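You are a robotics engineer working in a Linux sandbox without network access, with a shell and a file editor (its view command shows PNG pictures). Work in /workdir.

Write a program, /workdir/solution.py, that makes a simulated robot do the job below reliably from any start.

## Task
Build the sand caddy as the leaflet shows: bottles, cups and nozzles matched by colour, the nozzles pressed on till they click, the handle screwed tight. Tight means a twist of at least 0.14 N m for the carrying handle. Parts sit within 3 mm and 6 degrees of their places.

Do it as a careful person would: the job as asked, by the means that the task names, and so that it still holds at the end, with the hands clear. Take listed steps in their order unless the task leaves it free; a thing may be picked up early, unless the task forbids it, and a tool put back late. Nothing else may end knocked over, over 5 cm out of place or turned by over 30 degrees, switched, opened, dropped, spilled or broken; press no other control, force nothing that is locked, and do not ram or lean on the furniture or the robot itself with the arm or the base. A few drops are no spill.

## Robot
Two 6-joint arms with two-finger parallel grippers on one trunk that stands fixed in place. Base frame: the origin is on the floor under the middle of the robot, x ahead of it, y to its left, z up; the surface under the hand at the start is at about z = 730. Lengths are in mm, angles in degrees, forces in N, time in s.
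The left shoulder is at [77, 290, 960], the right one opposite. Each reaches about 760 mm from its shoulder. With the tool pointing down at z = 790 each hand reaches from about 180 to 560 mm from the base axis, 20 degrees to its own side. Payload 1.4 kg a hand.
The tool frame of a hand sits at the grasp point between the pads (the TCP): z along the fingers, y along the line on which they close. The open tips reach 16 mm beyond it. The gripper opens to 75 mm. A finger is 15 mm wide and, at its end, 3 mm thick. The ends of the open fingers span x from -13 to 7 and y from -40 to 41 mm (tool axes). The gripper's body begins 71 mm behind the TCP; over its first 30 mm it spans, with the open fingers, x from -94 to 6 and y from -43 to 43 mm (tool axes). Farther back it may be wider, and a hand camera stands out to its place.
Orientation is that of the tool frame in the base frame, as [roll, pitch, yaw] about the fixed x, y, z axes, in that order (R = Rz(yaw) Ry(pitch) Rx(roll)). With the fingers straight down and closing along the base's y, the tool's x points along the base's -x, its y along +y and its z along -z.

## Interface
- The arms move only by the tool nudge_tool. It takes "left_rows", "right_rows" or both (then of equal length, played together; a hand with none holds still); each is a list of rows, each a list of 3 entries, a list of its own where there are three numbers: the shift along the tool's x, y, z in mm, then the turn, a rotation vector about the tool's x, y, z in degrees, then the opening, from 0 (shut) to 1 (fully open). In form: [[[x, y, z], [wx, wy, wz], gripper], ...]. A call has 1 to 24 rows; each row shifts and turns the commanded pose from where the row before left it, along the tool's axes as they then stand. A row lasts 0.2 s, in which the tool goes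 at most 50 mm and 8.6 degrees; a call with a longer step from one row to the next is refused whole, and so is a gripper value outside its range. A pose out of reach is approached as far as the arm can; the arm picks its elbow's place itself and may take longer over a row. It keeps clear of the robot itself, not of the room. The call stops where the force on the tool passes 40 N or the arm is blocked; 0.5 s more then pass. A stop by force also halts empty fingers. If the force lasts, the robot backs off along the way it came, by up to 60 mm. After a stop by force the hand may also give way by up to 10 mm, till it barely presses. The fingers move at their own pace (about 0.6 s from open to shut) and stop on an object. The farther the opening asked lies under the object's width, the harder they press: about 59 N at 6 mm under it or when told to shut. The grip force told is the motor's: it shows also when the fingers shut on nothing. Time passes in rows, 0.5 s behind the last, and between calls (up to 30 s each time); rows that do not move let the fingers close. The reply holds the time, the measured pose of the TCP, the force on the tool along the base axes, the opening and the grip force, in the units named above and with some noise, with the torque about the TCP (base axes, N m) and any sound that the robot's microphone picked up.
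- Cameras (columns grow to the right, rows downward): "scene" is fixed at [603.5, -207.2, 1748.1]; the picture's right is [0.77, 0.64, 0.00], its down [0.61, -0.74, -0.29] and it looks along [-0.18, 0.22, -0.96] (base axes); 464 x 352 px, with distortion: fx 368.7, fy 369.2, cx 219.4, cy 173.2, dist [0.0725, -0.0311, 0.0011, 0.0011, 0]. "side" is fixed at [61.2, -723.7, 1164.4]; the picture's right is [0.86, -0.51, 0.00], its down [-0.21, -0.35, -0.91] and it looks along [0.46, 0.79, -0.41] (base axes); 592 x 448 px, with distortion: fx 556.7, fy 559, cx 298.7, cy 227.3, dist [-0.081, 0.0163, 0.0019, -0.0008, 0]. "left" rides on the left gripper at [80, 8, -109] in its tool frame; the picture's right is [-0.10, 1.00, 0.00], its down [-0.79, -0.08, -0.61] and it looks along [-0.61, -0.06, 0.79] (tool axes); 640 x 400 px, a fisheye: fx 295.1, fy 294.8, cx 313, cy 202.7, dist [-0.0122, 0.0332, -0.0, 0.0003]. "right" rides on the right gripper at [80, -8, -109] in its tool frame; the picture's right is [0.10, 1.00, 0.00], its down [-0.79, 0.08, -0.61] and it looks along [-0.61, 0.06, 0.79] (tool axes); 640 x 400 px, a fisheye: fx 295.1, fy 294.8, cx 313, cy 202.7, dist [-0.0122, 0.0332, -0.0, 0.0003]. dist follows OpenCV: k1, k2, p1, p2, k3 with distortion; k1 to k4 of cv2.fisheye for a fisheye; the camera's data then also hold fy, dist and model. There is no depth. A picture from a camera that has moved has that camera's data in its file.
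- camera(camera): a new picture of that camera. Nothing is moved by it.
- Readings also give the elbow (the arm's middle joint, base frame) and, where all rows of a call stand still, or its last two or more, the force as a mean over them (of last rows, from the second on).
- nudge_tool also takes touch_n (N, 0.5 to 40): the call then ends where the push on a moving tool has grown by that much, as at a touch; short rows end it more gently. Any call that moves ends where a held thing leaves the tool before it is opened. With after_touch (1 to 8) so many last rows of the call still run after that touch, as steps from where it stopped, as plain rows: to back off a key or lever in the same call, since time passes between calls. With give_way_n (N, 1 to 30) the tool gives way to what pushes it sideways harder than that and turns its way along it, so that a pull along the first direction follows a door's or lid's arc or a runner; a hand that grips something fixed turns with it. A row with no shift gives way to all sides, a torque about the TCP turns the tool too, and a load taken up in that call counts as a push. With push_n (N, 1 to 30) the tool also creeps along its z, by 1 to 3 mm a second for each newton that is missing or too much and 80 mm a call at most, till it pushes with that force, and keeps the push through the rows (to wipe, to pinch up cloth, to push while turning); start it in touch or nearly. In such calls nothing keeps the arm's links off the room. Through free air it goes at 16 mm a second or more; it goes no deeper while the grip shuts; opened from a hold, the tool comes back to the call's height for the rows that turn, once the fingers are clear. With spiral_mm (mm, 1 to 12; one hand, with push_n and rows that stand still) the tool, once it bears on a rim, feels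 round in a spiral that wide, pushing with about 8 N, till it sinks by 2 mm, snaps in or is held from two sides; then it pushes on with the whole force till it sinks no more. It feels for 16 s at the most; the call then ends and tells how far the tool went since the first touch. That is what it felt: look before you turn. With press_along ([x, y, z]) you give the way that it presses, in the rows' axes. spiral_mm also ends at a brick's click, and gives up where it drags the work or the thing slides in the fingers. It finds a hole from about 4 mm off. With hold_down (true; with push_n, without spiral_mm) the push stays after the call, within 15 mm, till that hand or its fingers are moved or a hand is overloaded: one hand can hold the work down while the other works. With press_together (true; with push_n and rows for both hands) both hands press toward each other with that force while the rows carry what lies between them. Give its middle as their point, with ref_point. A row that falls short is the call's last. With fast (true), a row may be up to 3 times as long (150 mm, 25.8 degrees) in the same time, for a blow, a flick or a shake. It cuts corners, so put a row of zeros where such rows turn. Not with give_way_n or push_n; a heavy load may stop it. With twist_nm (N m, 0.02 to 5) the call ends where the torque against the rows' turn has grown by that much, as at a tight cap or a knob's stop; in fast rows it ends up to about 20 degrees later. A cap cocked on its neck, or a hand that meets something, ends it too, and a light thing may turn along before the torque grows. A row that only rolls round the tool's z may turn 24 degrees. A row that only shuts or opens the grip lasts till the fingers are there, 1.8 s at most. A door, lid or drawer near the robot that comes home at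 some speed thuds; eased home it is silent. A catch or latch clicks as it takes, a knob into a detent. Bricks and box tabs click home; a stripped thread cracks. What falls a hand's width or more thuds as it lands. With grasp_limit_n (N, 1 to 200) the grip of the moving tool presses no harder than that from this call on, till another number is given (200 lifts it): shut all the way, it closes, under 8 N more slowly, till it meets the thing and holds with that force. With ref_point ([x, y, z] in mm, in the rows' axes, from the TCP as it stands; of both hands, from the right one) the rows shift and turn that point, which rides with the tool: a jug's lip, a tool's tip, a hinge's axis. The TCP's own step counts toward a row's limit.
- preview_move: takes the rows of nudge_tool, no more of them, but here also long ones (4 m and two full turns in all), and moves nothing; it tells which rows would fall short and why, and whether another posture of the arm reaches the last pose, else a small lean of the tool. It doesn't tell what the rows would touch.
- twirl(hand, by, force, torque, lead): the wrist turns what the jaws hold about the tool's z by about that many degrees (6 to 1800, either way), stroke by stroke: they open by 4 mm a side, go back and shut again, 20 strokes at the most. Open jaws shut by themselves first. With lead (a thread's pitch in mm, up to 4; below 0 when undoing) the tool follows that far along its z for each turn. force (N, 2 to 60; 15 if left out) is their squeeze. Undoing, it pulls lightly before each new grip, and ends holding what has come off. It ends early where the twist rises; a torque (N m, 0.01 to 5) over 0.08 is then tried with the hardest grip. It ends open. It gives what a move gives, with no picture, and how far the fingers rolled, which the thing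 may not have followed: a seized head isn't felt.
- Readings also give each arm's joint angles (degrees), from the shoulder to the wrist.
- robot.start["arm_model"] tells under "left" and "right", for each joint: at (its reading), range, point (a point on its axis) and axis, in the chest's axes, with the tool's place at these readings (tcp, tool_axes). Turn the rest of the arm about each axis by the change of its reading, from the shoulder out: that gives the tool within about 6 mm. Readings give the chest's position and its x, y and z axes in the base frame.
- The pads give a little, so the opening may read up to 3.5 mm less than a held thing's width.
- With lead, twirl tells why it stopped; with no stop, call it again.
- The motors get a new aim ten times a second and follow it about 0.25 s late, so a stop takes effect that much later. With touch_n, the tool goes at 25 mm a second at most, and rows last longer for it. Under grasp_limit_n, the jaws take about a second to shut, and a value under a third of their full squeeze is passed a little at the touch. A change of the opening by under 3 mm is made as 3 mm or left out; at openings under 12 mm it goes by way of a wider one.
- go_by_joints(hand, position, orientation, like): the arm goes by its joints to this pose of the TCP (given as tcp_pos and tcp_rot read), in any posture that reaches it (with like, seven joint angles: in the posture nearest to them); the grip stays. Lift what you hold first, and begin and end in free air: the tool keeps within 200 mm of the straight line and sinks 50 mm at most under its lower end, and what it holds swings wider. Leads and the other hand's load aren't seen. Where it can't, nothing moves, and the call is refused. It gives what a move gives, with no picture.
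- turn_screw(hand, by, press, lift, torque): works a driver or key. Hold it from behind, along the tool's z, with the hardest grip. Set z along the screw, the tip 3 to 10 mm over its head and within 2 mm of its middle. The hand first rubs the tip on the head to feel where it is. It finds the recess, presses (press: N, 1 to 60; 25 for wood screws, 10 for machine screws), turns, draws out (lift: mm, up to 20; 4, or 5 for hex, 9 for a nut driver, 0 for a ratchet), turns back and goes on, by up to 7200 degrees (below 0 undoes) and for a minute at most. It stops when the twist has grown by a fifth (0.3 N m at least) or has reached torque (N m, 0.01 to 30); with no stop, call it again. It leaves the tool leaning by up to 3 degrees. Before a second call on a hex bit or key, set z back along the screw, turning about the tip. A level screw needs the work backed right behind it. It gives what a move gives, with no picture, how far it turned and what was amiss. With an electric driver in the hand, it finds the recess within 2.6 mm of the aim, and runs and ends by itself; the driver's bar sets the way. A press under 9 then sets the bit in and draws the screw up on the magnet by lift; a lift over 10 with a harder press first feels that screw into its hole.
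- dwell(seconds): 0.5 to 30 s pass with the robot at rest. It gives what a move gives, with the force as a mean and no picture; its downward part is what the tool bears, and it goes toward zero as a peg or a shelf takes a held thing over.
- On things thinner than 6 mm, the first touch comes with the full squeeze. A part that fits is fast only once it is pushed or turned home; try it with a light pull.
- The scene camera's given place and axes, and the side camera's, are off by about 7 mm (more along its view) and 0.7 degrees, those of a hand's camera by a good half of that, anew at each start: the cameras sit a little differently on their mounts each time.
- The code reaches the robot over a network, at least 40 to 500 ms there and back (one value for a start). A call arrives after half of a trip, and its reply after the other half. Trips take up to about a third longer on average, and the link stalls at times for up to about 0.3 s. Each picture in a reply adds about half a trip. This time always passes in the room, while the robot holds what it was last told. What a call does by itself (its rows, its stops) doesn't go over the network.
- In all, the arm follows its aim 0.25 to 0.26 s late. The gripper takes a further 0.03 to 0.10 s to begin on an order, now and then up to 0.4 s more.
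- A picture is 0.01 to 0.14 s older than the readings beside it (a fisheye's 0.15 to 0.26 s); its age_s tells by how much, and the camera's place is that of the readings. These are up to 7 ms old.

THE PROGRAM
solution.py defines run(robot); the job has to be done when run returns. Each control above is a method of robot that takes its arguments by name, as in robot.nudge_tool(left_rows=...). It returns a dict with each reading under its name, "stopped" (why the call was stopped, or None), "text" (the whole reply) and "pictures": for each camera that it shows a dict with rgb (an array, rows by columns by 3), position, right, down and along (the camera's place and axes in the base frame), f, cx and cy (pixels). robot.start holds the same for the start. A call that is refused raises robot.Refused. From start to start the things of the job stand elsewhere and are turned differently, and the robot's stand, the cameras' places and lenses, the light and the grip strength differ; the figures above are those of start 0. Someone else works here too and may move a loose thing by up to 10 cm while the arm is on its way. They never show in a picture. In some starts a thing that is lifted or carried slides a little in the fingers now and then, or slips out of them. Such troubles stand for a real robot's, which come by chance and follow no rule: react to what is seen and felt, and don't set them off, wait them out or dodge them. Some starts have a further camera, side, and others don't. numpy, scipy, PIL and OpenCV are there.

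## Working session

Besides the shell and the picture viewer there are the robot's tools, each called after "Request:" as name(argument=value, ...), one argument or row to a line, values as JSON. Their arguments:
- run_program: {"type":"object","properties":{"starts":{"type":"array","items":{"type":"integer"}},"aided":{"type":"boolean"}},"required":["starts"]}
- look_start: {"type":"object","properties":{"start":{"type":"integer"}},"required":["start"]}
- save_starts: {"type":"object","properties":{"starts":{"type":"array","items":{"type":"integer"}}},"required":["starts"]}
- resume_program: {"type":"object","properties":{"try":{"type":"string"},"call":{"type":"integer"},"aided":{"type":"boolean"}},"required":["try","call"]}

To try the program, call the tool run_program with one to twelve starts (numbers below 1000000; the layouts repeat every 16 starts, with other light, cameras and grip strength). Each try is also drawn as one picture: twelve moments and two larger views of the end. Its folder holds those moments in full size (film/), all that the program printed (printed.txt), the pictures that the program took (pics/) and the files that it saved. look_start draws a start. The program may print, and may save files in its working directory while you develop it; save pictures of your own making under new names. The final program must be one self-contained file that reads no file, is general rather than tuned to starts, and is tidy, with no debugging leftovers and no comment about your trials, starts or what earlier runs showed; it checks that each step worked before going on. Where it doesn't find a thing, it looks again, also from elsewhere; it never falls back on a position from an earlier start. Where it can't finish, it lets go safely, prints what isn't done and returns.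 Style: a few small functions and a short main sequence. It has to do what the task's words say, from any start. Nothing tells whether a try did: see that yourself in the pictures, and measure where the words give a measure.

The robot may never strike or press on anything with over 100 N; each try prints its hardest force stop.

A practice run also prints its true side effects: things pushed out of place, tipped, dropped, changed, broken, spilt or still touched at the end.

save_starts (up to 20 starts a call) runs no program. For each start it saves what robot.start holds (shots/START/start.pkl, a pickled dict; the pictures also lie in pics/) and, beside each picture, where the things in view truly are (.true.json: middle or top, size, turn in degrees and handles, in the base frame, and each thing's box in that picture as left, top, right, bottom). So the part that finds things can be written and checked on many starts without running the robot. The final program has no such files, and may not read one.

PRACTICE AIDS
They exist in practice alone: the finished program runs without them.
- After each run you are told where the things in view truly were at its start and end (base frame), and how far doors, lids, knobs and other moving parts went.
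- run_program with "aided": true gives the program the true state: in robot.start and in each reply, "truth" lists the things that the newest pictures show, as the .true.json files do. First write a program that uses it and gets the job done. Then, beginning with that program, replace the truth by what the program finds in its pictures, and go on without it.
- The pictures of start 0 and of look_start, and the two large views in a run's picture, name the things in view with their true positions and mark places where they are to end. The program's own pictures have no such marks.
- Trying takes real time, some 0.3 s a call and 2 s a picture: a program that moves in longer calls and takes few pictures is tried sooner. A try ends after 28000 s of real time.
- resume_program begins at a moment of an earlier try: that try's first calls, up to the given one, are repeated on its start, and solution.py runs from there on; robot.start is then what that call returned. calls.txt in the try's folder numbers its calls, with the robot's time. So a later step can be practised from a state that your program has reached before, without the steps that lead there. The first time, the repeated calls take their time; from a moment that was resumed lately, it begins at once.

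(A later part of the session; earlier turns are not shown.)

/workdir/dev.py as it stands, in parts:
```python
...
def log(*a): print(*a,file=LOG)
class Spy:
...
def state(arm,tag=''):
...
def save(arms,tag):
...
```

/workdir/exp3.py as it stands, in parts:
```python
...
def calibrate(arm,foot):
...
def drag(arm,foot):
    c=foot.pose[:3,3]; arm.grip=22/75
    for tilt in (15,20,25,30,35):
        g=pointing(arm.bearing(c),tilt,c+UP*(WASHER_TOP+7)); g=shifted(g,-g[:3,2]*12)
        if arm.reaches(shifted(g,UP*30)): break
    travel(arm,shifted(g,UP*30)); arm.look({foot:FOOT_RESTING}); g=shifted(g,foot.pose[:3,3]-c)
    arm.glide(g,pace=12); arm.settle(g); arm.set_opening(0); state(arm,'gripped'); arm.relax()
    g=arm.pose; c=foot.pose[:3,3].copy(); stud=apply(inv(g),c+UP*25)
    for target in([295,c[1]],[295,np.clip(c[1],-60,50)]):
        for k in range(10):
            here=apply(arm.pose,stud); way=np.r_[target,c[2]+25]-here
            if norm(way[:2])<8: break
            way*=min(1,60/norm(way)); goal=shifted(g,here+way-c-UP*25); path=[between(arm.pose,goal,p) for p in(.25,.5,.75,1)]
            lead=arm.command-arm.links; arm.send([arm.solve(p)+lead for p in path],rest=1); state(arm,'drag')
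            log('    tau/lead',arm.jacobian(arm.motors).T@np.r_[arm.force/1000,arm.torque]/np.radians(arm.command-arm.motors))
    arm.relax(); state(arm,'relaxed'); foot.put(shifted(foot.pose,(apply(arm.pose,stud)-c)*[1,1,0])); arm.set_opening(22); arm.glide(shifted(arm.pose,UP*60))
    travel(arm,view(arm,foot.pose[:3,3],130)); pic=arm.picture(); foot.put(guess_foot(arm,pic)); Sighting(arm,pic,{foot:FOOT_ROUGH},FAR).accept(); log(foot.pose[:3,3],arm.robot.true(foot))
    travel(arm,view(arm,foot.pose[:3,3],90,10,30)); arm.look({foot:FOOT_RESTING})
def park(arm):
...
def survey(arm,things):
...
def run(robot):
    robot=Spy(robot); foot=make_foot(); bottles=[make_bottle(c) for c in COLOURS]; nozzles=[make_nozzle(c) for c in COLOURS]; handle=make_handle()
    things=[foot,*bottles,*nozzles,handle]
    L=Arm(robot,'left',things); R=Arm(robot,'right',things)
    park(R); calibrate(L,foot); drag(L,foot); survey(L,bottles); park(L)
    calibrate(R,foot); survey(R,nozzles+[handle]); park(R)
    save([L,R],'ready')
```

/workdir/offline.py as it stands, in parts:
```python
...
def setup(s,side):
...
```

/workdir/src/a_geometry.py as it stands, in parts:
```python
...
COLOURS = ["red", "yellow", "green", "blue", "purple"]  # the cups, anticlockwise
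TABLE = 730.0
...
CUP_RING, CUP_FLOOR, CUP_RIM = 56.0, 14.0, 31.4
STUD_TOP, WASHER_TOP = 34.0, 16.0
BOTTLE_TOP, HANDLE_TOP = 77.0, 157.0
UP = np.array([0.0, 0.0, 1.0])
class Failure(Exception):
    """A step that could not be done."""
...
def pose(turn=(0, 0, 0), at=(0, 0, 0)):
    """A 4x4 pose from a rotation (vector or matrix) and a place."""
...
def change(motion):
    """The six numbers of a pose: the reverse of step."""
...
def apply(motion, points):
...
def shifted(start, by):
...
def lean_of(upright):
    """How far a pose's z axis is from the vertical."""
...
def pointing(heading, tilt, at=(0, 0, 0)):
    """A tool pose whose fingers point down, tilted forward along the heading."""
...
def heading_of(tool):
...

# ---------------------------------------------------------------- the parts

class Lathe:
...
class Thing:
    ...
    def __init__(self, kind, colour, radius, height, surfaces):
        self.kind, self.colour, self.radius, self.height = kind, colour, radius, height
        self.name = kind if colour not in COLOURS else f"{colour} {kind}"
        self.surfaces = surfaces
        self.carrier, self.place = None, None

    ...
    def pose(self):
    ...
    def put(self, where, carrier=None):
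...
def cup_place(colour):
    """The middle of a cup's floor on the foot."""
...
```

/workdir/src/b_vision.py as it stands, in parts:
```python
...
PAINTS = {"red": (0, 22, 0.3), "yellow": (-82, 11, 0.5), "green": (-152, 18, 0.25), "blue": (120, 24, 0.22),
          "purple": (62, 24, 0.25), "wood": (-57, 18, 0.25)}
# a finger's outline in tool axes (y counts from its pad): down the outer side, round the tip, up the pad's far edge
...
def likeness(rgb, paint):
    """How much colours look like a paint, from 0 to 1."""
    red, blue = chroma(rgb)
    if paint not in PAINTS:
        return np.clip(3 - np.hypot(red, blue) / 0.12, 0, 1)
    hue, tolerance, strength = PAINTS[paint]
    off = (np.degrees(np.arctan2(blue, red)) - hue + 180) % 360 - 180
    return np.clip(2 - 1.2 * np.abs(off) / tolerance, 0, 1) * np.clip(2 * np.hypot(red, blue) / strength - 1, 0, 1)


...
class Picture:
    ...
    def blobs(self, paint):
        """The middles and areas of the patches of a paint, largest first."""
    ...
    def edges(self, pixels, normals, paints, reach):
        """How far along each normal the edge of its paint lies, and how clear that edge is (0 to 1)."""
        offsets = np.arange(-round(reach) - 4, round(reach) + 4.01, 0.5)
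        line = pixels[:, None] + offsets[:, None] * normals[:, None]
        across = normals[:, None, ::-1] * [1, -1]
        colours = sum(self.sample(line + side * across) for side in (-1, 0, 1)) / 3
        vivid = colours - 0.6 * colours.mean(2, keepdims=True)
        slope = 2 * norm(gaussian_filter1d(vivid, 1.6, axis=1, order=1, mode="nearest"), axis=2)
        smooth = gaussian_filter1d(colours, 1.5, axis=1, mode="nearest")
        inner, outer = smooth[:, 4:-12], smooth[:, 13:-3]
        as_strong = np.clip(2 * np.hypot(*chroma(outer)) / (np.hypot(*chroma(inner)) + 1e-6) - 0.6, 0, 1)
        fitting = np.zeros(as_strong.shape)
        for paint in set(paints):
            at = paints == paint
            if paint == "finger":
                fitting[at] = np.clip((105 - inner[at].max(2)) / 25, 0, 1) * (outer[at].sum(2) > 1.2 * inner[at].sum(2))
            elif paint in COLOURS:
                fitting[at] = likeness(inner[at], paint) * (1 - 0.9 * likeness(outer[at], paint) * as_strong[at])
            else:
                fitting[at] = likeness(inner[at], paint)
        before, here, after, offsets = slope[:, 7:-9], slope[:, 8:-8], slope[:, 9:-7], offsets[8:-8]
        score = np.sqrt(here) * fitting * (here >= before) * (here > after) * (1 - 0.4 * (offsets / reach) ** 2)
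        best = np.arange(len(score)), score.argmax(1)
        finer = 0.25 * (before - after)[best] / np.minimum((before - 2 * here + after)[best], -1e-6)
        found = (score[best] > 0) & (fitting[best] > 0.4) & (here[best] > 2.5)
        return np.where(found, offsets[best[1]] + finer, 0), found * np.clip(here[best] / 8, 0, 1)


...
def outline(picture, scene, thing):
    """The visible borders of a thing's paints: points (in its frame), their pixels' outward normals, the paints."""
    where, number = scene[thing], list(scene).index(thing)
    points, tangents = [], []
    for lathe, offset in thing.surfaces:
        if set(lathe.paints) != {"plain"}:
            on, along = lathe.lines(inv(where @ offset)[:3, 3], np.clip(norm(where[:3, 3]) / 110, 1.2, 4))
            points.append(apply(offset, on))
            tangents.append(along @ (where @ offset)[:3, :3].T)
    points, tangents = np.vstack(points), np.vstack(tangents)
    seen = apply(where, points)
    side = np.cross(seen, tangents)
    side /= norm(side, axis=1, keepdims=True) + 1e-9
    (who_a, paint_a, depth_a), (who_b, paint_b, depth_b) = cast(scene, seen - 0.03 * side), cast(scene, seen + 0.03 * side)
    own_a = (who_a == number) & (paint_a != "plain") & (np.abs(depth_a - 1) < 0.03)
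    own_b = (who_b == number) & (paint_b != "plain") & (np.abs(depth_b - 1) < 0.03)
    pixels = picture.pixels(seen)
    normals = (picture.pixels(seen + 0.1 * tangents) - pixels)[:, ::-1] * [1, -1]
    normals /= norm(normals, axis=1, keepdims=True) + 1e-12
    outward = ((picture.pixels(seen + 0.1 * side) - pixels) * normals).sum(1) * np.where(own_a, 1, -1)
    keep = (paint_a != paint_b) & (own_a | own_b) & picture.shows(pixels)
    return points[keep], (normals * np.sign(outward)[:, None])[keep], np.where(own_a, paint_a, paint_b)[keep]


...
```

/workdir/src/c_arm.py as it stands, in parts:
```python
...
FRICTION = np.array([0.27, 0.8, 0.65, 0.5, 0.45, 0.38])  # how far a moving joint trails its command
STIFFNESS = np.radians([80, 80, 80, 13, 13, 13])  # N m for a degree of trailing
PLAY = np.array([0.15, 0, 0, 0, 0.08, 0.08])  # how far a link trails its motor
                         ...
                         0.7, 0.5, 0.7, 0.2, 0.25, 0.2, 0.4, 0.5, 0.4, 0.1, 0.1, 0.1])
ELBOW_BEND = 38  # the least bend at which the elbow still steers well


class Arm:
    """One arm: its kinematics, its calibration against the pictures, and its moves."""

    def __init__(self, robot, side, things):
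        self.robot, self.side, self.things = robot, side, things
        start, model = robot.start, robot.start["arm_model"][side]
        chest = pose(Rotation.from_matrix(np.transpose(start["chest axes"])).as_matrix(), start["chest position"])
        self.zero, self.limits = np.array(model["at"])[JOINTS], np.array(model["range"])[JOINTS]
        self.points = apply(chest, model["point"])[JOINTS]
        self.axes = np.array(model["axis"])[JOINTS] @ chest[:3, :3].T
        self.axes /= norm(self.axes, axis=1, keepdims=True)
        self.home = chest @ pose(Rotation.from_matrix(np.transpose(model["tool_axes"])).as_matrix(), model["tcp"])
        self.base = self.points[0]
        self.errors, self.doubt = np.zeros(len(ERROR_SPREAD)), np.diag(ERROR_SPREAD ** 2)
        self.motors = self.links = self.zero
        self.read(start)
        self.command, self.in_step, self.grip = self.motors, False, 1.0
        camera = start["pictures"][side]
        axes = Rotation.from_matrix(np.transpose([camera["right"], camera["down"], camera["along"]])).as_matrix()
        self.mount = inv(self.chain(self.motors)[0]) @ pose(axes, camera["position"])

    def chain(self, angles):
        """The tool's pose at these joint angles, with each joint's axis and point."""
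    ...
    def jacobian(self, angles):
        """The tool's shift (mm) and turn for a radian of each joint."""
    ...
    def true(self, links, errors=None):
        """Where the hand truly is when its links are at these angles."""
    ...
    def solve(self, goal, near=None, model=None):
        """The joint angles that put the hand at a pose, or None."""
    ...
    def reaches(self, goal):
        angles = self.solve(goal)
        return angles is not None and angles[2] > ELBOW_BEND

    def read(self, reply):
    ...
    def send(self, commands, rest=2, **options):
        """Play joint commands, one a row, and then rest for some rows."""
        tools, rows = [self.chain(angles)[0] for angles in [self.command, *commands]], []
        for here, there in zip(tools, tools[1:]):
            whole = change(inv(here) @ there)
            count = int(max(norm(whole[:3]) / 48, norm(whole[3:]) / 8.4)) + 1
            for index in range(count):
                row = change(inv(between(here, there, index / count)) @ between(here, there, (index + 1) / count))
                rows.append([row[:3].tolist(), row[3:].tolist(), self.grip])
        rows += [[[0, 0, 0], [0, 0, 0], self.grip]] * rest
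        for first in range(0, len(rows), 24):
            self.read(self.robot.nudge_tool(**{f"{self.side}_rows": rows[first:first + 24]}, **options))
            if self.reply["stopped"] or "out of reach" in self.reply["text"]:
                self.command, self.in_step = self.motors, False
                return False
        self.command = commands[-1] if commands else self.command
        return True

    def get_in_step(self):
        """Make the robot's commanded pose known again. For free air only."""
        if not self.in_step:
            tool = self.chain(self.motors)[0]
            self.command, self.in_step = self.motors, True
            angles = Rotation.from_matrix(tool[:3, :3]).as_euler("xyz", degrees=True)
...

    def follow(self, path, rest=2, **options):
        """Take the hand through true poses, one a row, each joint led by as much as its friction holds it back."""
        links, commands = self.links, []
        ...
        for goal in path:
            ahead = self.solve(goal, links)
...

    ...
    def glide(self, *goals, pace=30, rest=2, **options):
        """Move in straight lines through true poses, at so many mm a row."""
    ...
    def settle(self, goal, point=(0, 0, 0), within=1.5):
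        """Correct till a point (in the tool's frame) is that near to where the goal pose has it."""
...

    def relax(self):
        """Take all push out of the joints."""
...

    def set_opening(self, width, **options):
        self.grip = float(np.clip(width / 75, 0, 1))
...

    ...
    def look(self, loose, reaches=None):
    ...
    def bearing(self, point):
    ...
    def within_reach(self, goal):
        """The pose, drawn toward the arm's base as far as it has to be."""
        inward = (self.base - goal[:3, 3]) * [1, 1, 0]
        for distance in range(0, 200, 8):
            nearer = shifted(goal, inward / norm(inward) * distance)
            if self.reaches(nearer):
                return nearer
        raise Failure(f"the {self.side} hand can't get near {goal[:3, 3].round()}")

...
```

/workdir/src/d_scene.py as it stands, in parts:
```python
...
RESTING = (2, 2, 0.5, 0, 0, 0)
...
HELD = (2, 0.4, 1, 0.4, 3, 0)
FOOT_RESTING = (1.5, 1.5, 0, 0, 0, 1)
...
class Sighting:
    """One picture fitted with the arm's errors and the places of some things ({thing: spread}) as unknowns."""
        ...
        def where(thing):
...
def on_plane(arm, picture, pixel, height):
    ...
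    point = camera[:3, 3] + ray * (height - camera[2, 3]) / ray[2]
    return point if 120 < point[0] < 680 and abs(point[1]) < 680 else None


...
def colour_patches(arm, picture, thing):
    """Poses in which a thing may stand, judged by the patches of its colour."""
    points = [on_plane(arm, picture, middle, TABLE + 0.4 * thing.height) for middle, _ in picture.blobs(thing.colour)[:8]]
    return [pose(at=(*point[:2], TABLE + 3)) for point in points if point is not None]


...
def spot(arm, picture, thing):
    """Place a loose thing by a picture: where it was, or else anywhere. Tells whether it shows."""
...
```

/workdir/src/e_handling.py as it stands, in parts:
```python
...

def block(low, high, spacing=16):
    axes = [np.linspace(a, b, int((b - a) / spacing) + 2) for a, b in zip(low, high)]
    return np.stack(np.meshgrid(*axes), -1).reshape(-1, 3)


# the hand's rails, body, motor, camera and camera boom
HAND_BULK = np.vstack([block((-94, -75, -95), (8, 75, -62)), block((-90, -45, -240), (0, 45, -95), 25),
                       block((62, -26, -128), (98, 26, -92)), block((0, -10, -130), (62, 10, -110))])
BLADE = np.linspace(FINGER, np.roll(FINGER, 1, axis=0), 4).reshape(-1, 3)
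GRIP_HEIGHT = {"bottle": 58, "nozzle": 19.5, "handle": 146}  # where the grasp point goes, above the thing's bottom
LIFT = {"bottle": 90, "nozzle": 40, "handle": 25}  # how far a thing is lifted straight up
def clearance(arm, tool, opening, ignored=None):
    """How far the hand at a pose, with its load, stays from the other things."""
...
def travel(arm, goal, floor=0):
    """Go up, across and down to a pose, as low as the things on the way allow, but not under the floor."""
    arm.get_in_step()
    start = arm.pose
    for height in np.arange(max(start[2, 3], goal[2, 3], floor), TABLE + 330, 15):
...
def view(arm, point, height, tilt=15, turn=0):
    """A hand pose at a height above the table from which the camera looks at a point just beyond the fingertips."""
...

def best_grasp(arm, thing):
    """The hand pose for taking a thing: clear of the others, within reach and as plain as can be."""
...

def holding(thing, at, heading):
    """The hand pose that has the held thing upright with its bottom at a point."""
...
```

View /workdir/pics/m.png

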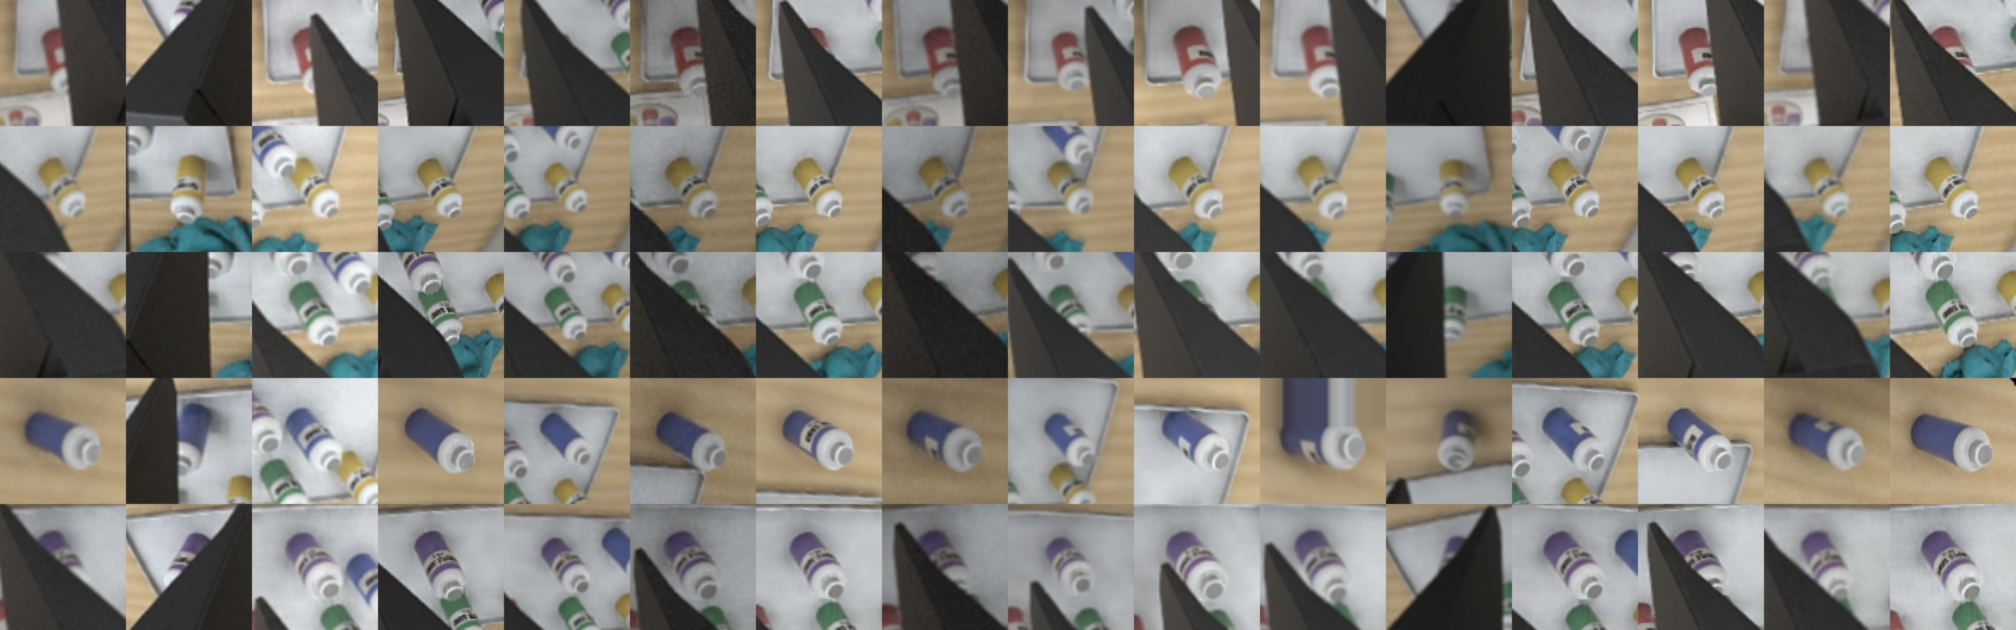

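```bash
cd /workdir && python3 - <<'E'
def sub(p,*pairs):
    s=open(p).read()
    for a,b in pairs:
        assert a in s,(p,a); s=s.replace(a,b)
    open(p,'w').write(s)
sub('src/a_geometry.py',('''        self.surfaces = surfaces
''','''        self.paint = f"{colour} sand" if kind == "bottle" else colour
        self.surfaces = surfaces
'''),('STUD_TOP, WASHER_TOP = 34.0, 16.0','STUD_TOP, COLLAR_TOP = 34.0, 21.0'),('WASHER_TOP','COLLAR_TOP'))
sub('src/b_vision.py',('''"purple": (62, 24, 0.25), "wood": (-57, 18, 0.25)}''','''"purple": (62, 24, 0.25), "wood": (-57, 18, 0.25), "red sand": (-3, 22, 0.2), "yellow sand": (-79, 12, 0.3),
          "green sand": (-138, 26, 0.16), "blue sand": (107, 24, 0.13), "purple sand": (58, 20, 0.15)}'''),
('''            elif paint in COLOURS:
                fitting[at] = likeness(inner[at], paint) * (1 - 0.9 * likeness(outer[at], paint) * as_strong[at])
            else:
                fitting[at] = likeness(inner[at], paint)
''','''            elif paint == "wood":
                fitting[at] = likeness(inner[at], paint)
            else:
                fitting[at] = likeness(inner[at], paint) * (1 - 0.9 * likeness(outer[at], paint) * as_strong[at])
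'''),('''    if paint not in PAINTS:
        return np.clip(3 - np.hypot(red, blue) / 0.12, 0, 1)
''',''),
('''    return points[keep], (normals * np.sign(outward)[:, None])[keep], np.where(own_a, paint_a, paint_b)[keep]''',
'''    paints = np.where(own_a, paint_a, paint_b) if thing.paint is None else np.full(len(points), thing.paint)
    return points[keep], (normals * np.sign(outward)[:, None])[keep], paints[keep]'''))
sub('src/d_scene.py',('picture.blobs(thing.colour)','picture.blobs(thing.paint)'))
sub('src/c_arm.py',('[80, 80, 80, 13, 13, 13]','[80, 80, 80, 11, 11, 11]'),
('''                self.command, self.in_step = self.motors, False
                return False''','''                stopped = self.reply
                self.anchor()
                self.reply = stopped
                return False'''),
('self.command, self.in_step, self.grip = self.motors, False, 1.0','self.command, self.grip = self.motors, 1.0'))
s=open('src/c_arm.py').read(); i=s.index('    def get_in_step'); j=s.index('    def follow')
s=s[:i]+'''    def anchor(self):
        """Command the pose that the arm is in: that takes all push out of it, and makes its command known."""
        tool, self.command = self.chain(self.motors)[0], self.motors
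        angles = Rotation.from_matrix(tool[:3, :3]).as_euler("xyz", degrees=True)
        self.read(self.robot.go_by_joints(hand=self.side, position=tool[:3, 3].tolist(), orientation=angles.tolist()))

'''+s[j:]
i=s.index('    def relax'); j=s.index('    def set_opening'); s=s[:i]+s[j:]
open('src/c_arm.py','w').write(s)
sub('src/e_handling.py',('    arm.get_in_step()\n',''))
E
python3 build.py; cat > t15.py <<'E'
from offline import *
for s in range(16):
    A,p,foot,B,N,H,tp=setup(s,'left'); line=f'{s:2d}'
    for t in B:
        ok=spot(A,p,t); m=Sighting(A,p,{t:RESTING}) if ok else None
        sh=0
        if t in tp:
            keep=t.place; t.put(tp[t]); sh=Sighting(A,p,{t:RESTING}).shown[t]; t.place=keep
        line+=f' | {t.colour[0]} sh{sh:3d} '+(f'm{m.match[t]:.2f} e{norm((t.pose-tp[t])[:2,3]) if t in tp else -1:5.1f}' if ok else '-'*12)
    print(line)
E
python3 t15.py
cat > exp2.py <<'E'
from dev import *
def run(robot):
    robot=Spy(robot); L=Arm(robot,'left',[]); L.anchor()
    t0=L.chain(L.command)[0]
    for z in(765,800):
      for head,tilt in((-55,10),(-55,25),(0,10),(0,25),(-100,20)):
        out=[]
        for x in range(180,301,20):
            r=change(inv(t0)@pointing(head,tilt,(x,0,z)))
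            t=robot.r.preview_move(left_rows=[[r[:3].tolist(),r[3:].tolist(),1]])['text']
            out.append('ok' if 'short' not in t else 'X'); 
            if x in(180,300) and z==765 and head==-55: log(t)
        log(z,head,tilt,out)
E
echo "import sys; sys.path.insert(0,'/workdir')
from exp2 import run" > solution.py
```

```text
 0 | r sh 28 m0.86 e  1.2 | y sh 58 m0.72 e  3.8 | g sh  0 ------------ | b sh 58 m0.53 e  4.2 | p sh 27 m0.63 e  1.3
 1 | r sh  0 ------------ | y sh 58 m0.78 e  8.6 | g sh  0 ------------ | b sh 36 m0.89 e  4.4 | p sh 30 ------------
 2 | r sh 24 m0.88 e  1.1 | y sh 58 m0.59 e  1.5 | g sh 54 m0.70 e  2.4 | b sh 52 m0.81 e  2.2 | p sh 56 m0.61 e  1.1
 3 | r sh  0 ------------ | y sh 58 m0.78 e  2.6 | g sh 43 m0.60 e  1.2 | b sh 58 m0.69 e  1.2 | p sh 56 m0.68 e  2.0
 4 | r sh  0 ------------ | y sh 56 m0.68 e  4.5 | g sh 59 m0.78 e  2.9 | b sh 56 m0.86 e  3.7 | p sh 52 m0.67 e  1.7
 5 | r sh 33 m0.94 e  1.9 | y sh 58 m0.71 e  2.7 | g sh 23 ------------ | b sh 52 m0.80 e  2.8 | p sh 58 m0.57 e  1.7
 6 | r sh 10 ------------ | y sh 56 m0.75 e  2.4 | g sh 59 m0.76 e  1.4 | b sh 56 m0.46 e  3.5 | p sh 54 m0.69 e  1.0
 7 | r sh 34 m0.88 e  2.3 | y sh 56 m0.71 e  5.4 | g sh  0 ------------ | b sh 60 m0.55 e  6.2 | p sh 32 m0.66 e  2.9
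 8 | r sh 40 m0.88 e  1.3 | y sh 56 m0.72 e453.9 | g sh 31 m0.77 e  2.1 | b sh 52 m0.81 e  2.7 | p sh 52 m0.52 e  1.8
 9 | r sh 58 m0.76 e  0.4 | y sh 58 m0.71 e  1.3 | g sh 14 ------------ | b sh 58 m0.69 e  1.0 | p sh 43 m0.72 e  0.3
10 | r sh 33 m0.94 e  0.4 | y sh 58 m0.71 e  5.0 | g sh  9 ------------ | b sh 35 ------------ | p sh 55 m0.64 e  1.6
11 | r sh  0 ------------ | y sh 54 m0.59 e  7.2 | g sh 32 m0.75 e  5.2 | b sh 50 ------------ | p sh 21 ------------
12 | r sh  0 ------------ | y sh 58 m0.76 e  4.1 | g sh 59 m0.80 e  1.4 | b sh 56 m0.75 e  0.5 | p sh 58 m0.66 e  1.6
13 | r sh 36 m0.89 e  1.0 | y sh 56 m0.71 e  2.8 | g sh  0 ------------ | b sh 56 m0.73 e  5.9 | p sh 32 m0.66 e  2.1
14 | r sh  0 ------------ | y sh 58 m0.74 e  3.5 | g sh  9 ------------ | b sh 54 m0.46 e  5.2 | p sh 45 m0.72 e  1.8
15 | r sh 22 ------------ | y sh 56 m0.75 e  2.2 | g sh 59 m0.80 e  1.8 | b sh 58 m0.69 e  2.9 | p sh 58 m0.64 e  1.8
```

Request:
run_program(
  starts=[0],
  aided=true,
)

```text
start 0: the program ran to its end; ended at 5 s after 71 calls; force stops 0; side effects: none; picture: runs/009_start0/film.png
truly, at the start (base frame, mm): caddy foot middle [512.0, 38.0, 747.0], turned 28.0 degrees; red sand bottle middle [553.0, 227.0, 772.0], turned -140.0 degrees; yellow sand bottle middle [553.0, 415.0, 772.0], turned -65.0 degrees; green sand bottle middle [555.0, 321.0, 772.0], turned -90.0 degrees; blue sand bottle middle [295.0, 350.0, 768.0], turned 129.0 degrees; purple sand bottle middle [469.0, 275.0, 772.0], turned -65.0 degrees; red nozzle middle [532.0, -252.0, 749.0], turned -94.0 degrees; yellow nozzle middle [440.0, -332.0, 749.0], turned -94.0 degrees; green nozzle middle [454.0, -163.0, 749.0], turned -94.0 degrees; blue nozzle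 middle [448.0, -247.0, 749.0], turned -94.0 degrees; purple nozzle middle [536.0, -167.0, 749.0], turned -94.0 degrees; carrying handle middle [525.0, -347.0, 812.0], turned -94.0 degrees; nozzle tray middle [492.0, -254.0, 738.0], turned -94.0 degrees; bottle tray middle [513.0, 321.0, 737.0], turned -90.0 degrees
truly, at the end (base frame, mm): caddy foot middle [512.0, 38.0, 747.0], turned 28.0 degrees; red sand bottle middle [553.0, 227.0, 772.0], turned -140.0 degrees; yellow sand bottle middle [553.0, 415.0, 772.0], turned -65.0 degrees; green sand bottle middle [555.0, 321.0, 772.0], turned -90.0 degrees; blue sand bottle middle [295.0, 350.0, 768.0], turned 129.0 degrees; purple sand bottle middle [469.0, 275.0, 772.0], turned -65.0 degrees; red nozzle middle [532.0, -252.0, 749.0], turned -94.0 degrees; yellow nozzle middle [440.0, -332.0, 749.0], turned -94.0 degrees; green nozzle middle [454.0, -163.0, 749.0], turned -94.0 degrees; blue nozzle middle [448.0, -247.0, 749.0], turned -94.0 degrees; purple nozzle middle [536.0, -167.0, 749.0], turned -94.0 degrees; carrying handle middle [525.0, -347.0, 812.0], turned -94.0 degrees; nozzle tray middle [492.0, -254.0, 738.0], turned -94.0 degrees; bottle tray middle [513.0, 321.0, 737.0], turned -90.0 degrees
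```

```bash
cd /workdir; cat runs/009_start0/dev.txt | cut -c1-400
```

```text
left hand would fall short: row 1 (row 1: the arm would meet the robot's body; short by 61.0 mm and 13.0 degrees; no clear posture reaches the last pose from here)
every row is in reach
765 -55 10 ['X', 'X', 'X', 'ok', 'ok', 'ok', 'ok']
left hand would fall short: row 1 (row 1: the arm would meet the robot's body; short by 69.0 mm and 16.0 degrees; no clear posture reaches the last pose from here)
every row is in reach
765 -55 25 ['X', 'X', 'X', 'X', 'ok', 'ok', 'ok']
765 0 10 ['X', 'X', 'X', 'X', 'X', 'ok', 'ok']
765 0 25 ['X', 'X', 'X', 'X', 'X', 'X', 'X']
765 -100 20 ['X', 'X', 'X', 'ok', 'ok', 'ok', 'ok']
800 -55 10 ['X', 'X', 'X', 'ok', 'ok', 'ok', 'ok']
800 -55 25 ['X', 'X', 'X', 'ok', 'ok', 'ok', 'ok']
800 0 10 ['ok', 'ok', 'ok', 'ok', 'ok', 'ok', 'ok']
800 0 25 ['X', 'X', 'X', 'X', 'X', 'ok', 'ok']
800 -100 20 ['X', 'X', 'X', 'ok', 'ok', 'ok', 'ok']
```

```bash
cd /workdir && cat > edit.py <<'E'
def sub(p,*pairs):
    p='src/'+p if '/' not in p and not p.startswith('exp') and p!='dev.py' else p
    s=open(p).read()
    for a,b in pairs:
        assert a in s,(p,a); s=s.replace(a,b)
    open(p,'w').write(s)
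def cut(p,a,b,new):
    p='src/'+p if not p.startswith('exp') else p; s=open(p).read(); i=s.index(a); j=s.index(b,i) if b else len(s)
    open(p,'w').write(s[:i]+new+s[j:])
E
python3 - <<'E'
from edit import *
sub('c_arm.py',('''        angles = self.solve(goal)
        return angles is not None and angles[2] > ELBOW_BEND
''','''        bulk, angles = apply(goal, HAND_BULK), self.solve(goal)
        over_stand = (bulk[:, 0] < STAND_FRONT) & (bulk[:, 2] < STAND_TOP)
        return angles is not None and angles[2] > ELBOW_BEND and not over_stand.any()

    def may_go(self, goal):
        """Ask the robot whether it would go to a pose."""
        row = change(inv(self.chain(self.command)[0]) @ self.chain(self.solve(goal))[0])
        rows = {f"{self.side}_rows": [[row[:3].tolist(), row[3:].tolist(), self.grip]]}
        return "fall short" not in self.robot.preview_move(**rows)["text"]
'''),('''ELBOW_BEND = 38  # the least bend at which the elbow still steers well
''','''ELBOW_BEND = 38  # the least bend at which the elbow still steers well
STAND_FRONT, STAND_TOP = 168, 876  # the hand has to stay before or above the robot's stand
# the hand's rails, motor, camera and camera boom
HAND_BULK = np.vstack([block((-94, -75, -95), (8, 75, -62)), block((-90, -45, -240), (0, 45, -95), 25),
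                       block((62, -26, -128), (98, 26, -92)), block((0, -10, -130), (62, 10, -110))])
'''),('''        """The pose, drawn toward the arm's base as far as it has to be."""
        inward = (self.base - goal[:3, 3]) * [1, 1, 0]
        for distance in range(0, 200, 8):
            nearer = shifted(goal, inward / norm(inward) * distance)
            if self.reaches(nearer):
                return nearer
''','''        """The pose, drawn toward the arm's base (or raised clear of the stand) as far as it has to be."""
        inward = (self.base - goal[:3, 3]) * [1, 1, 0]
        for distance in range(0, 200, 8):
            for way in (inward / norm(inward), UP):
                if self.reaches(shifted(goal, way * distance)):
                    return shifted(goal, way * distance)
'''))
sub('a_geometry.py',('''# ---------------------------------------------------------------- the parts
''','''def block(low, high, spacing=16):
    """A grid of points that fills a box."""
    axes = [np.linspace(a, b, int((b - a) / spacing) + 2) for a, b in zip(low, high)]
    return np.stack(np.meshgrid(*axes), -1).reshape(-1, 3)


# ---------------------------------------------------------------- the parts
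'''))
cut('e_handling.py','def block','BLADE =','')
cut('e_handling.py','def best_grasp','def holding','''def clearest(arm, options, opening, rise, ignored=None):
    """Of (cost, pose) options, the best one for coming down to from above: clear of things and within reach."""
    def worth(option):
        cost, tool = option
        return min(18, *(clearance(arm, shifted(tool, UP * up), opening, ignored) for up in (0, 25, 50))) - cost

    for _, tool in sorted(options, key=worth, reverse=True):
        if arm.reaches(tool) and arm.reaches(shifted(tool, UP * rise)) and arm.may_go(tool):
            return tool
    raise Failure(f"the {arm.side} hand finds no way to {options[0][1][:3, 3].round()}")


def best_grasp(arm, thing):
    point = apply(thing.pose, UP * GRIP_HEIGHT[thing.kind])
    options = [(0.3 * abs(tilt - 12) + 0.05 * abs(turn), pointing(arm.bearing(point) + turn, tilt, point))
               for tilt in (-5, 3, 12, 18, 24, 30) for turn in range(-80, 81, 20)]
    return clearest(arm, options, 2 * thing.radius + 18, LIFT[thing.kind], thing)


''')
sub('d_scene.py',('''    return point if 120 < point[0] < 680 and abs(point[1]) < 680 else None''','''    return point if 150 < point[0] < 680 and norm(point - camera[:3, 3]) < 480 else None'''))
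s=open('src/e_handling.py').read()+'''def search(arm, wanted):
    """Look over the arm's side of the table, from one place after another, till a thing is found."""
    left = 1 if arm.side == "left" else -1
    kinds = ("bottle",) if arm.side == "left" else ("nozzle", "handle")
    loose = [thing for thing in arm.things if thing.kind in kinds and thing.carrier is None]
    for x, y in ((540, 310), (330, 330), (520, 130), (520, 480), (330, 100)):
        travel(arm, view(arm, (x, left * y), 225, tilt=5), TABLE + 225)
        picture = arm.picture()
        if wanted in [thing for thing in loose if spot(arm, picture, thing)]:
            return
    raise Failure(f"the {wanted.name} is nowhere to be seen")


def take(arm, thing):
    """Pick a thing up."""
    for _ in range(5):
        if thing.place is None:
            search(arm, thing)
        grasp, planned = best_grasp(arm, thing), thing.pose
        arm.grip = (2 * thing.radius + 18) / 75
        travel(arm, shifted(grasp, UP * (thing.height - GRIP_HEIGHT[thing.kind] + 32)))
        if not spot(arm, arm.picture(), thing):
            thing.place = None
        elif norm((thing.pose - planned)[:3, 3]) < 12:
            grasp = shifted(grasp, (thing.pose - planned)[:3, 3])
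            arm.glide(grasp, pace=15)
            arm.settle(grasp, within=2.5)
            arm.set_opening(0)
            if abs(arm.opening - 2 * thing.radius) < 5:
                thing.put(pose((0, 0, heading_of(arm.pose)), thing.pose[:3, 3]), arm)
                thing.place[1, 3] = 0
                return
            arm.set_opening(2 * thing.radius + 18)
    raise Failure(f"the {thing.name} could not be taken")


'''
open('src/e_handling.py','w').write(s)
sub('exp3.py',('arm.relax()','arm.anchor()'),('WASHER_TOP+7','COLLAR_TOP-2'),('arm.grip=22/75','arm.grip=36/75'),('arm.set_opening(22)','arm.set_opening(36)'),('for target in([295,c[1]],[295,np.clip(c[1],-60,50)]):','for target in([315,np.clip(c[1],-70,70)],):'),
("; state(arm,'gripped'); arm.anchor()","; state(arm,'gripped')"),
('''            log('    tau/lead',arm.jacobian(arm.motors).T@np.r_[arm.force/1000,arm.torque]/np.radians(arm.command-arm.motors))\n''',''),
('''    park(R); calibrate(L,foot); drag(L,foot); survey(L,bottles); park(L)
    calibrate(R,foot); survey(R,nozzles+[handle]); park(R)
    save([L,R],'ready')''','''    L.anchor(); R.anchor(); park(R); calibrate(L,foot); drag(L,foot); park(L)
    calibrate(R,foot); search(R,handle); park(R); search(L,bottles[4])
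    save([L,R],'ready')
    for b in [bottles[4],bottles[0],bottles[3],bottles[2],bottles[1]]:
        insert(L,b,foot)
    park(L); save([L,R],'bottles')
def insert(arm,b,foot):
    take(arm,b); state(arm,'took '+b.name); log('   in hand',change(b.place))
    seat=lambda: (foot.pose@cup_place(b.colour))[:3,3]
    rim=CUP_RIM-CUP_FLOOR
    h0=arm.bearing(seat()); goal=clearest(arm,[(0.05*abs(t),holding(b,seat(),h0+t)) for t in range(-100,101,20)],52,100,foot); head=heading_of(goal)
    travel(arm,holding(b,seat()+UP*(rim+12),head))
    arm.look({b:HELD,foot:FOOT_RESTING}); log('   in hand',change(b.place))
    def rep(tag): log(tag,'off',b.pose[:3,3]-seat(),'lean',round(lean_of(b.pose),1),'F',arm.force,'lead',arm.command-arm.motors)
    rep('hover'); save(ARMS,'hover_'+b.colour)
    for k in range(5):
        arm.glide(holding(b,seat()+UP*(rim+4),head),pace=4,rest=1); arm.settle(holding(b,seat()+UP*(rim+3),head),b.place[:3,3],1.2); rep('near')
        arm.glide(holding(b,seat()+UP*(rim-6),head),pace=3); rep('down')
        if (b.pose[:3,3]-seat())[2]<rim-3: break
        arm.look({b:HELD,foot:FOOT_RESTING}); rep('looked')
    arm.glide(holding(b,seat()-UP*2,head),pace=5); rep('seated')
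    arm.set_opening(52); b.put(foot.pose@cup_place(b.colour),foot)
    arm.glide(shifted(arm.pose,UP*55)); arm.look({b:(1,1,2,2,2,0),foot:FOOT_RESTING}); log('placed',change(inv(cup_place(b.colour))@b.place),arm.robot.true(b),arm.robot.true(foot))
    b.place=cup_place(b.colour)
ARMS=[]'''),("R=Arm(robot,'right',things)","R=Arm(robot,'right',things); ARMS[:]=[L,R]"))
E
python3 build.py;echo "import sys; sys.path.insert(0,'/workdir')
from exp3 import run" > solution.py; python3 -c "import exp3"; rm dev.txt
```

```text
(no output)
```

Request:
run_program(
  starts=[0],
  aided=true,
)

```text
start 0: the program crashed; ended at 126 s after 93 calls; force stops 0; side effects: none; picture: runs/010_start0/film.png
truly, at the start (base frame, mm): caddy foot middle [512.0, 38.0, 747.0], turned 28.0 degrees; red sand bottle middle [553.0, 227.0, 772.0], turned -140.0 degrees; yellow sand bottle middle [553.0, 415.0, 772.0], turned -65.0 degrees; green sand bottle middle [555.0, 321.0, 772.0], turned -90.0 degrees; blue sand bottle middle [295.0, 350.0, 768.0], turned 129.0 degrees; purple sand bottle middle [469.0, 275.0, 772.0], turned -65.0 degrees; red nozzle middle [532.0, -252.0, 749.0], turned -94.0 degrees; yellow nozzle middle [440.0, -332.0, 749.0], turned -94.0 degrees; green nozzle middle [454.0, -163.0, 749.0], turned -94.0 degrees; blue nozzle middle [448.0, -247.0, 749.0], turned -94.0 degrees; purple nozzle middle [536.0, -167.0, 749.0], turned -94.0 degrees; carrying handle middle [525.0, -347.0, 812.0], turned -94.0 degrees; nozzle tray middle [492.0, -254.0, 738.0], turned -94.0 degrees; bottle tray middle [513.0, 321.0, 737.0], turned -90.0 degrees
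truly, at the end (base frame, mm): caddy foot middle [322.0, 38.0, 747.0], turned 27.0 degrees; red sand bottle middle [347.0, -11.0, 782.0], turned -179.0 degrees; yellow sand bottle middle [553.0, 415.0, 772.0], turned -65.0 degrees; green sand bottle middle [555.0, 321.0, 772.0], turned -90.0 degrees; blue sand bottle middle [295.0, 350.0, 768.0], turned 129.0 degrees; purple sand bottle middle [281.0, -1.0, 782.0], turned -114.0 degrees; red nozzle middle [532.0, -252.0, 749.0], turned -94.0 degrees; yellow nozzle middle [440.0, -332.0, 749.0], turned -94.0 degrees; green nozzle middle [454.0, -163.0, 749.0], turned -94.0 degrees; blue nozzle middle [448.0, -247.0, 749.0], turned -94.0 degrees; purple nozzle middle [536.0, -167.0, 749.0], turned -94.0 degrees; carrying handle middle [525.0, -347.0, 812.0], turned -94.0 degrees; nozzle tray middle [492.0, -254.0, 738.0], turned -94.0 degrees; bottle tray middle [513.0, 321.0, 737.0], turned -90.0 degrees
Traceback (most recent call last):
  File "/workdir/exp3.py", line 48, in run
    insert(L,b,foot)
    ~~~~~~^^^^^^^^^^
  File "/workdir/exp3.py", line 51, in insert
    take(arm,b); state(arm,'took '+b.name); log('   in hand',change(b.place))
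    ~~~~^^^^^^^
  File "/workdir/core.py", line 801, in take
    search(arm, thing)
    ~~~~~~^^^^^^^^^^^^
  File "/workdir/core.py", line 794, in search
    raise Failure(f"the {wanted.name} is nowhere to be seen")
core.Failure: the blue bottle is nowhere to be seen
```

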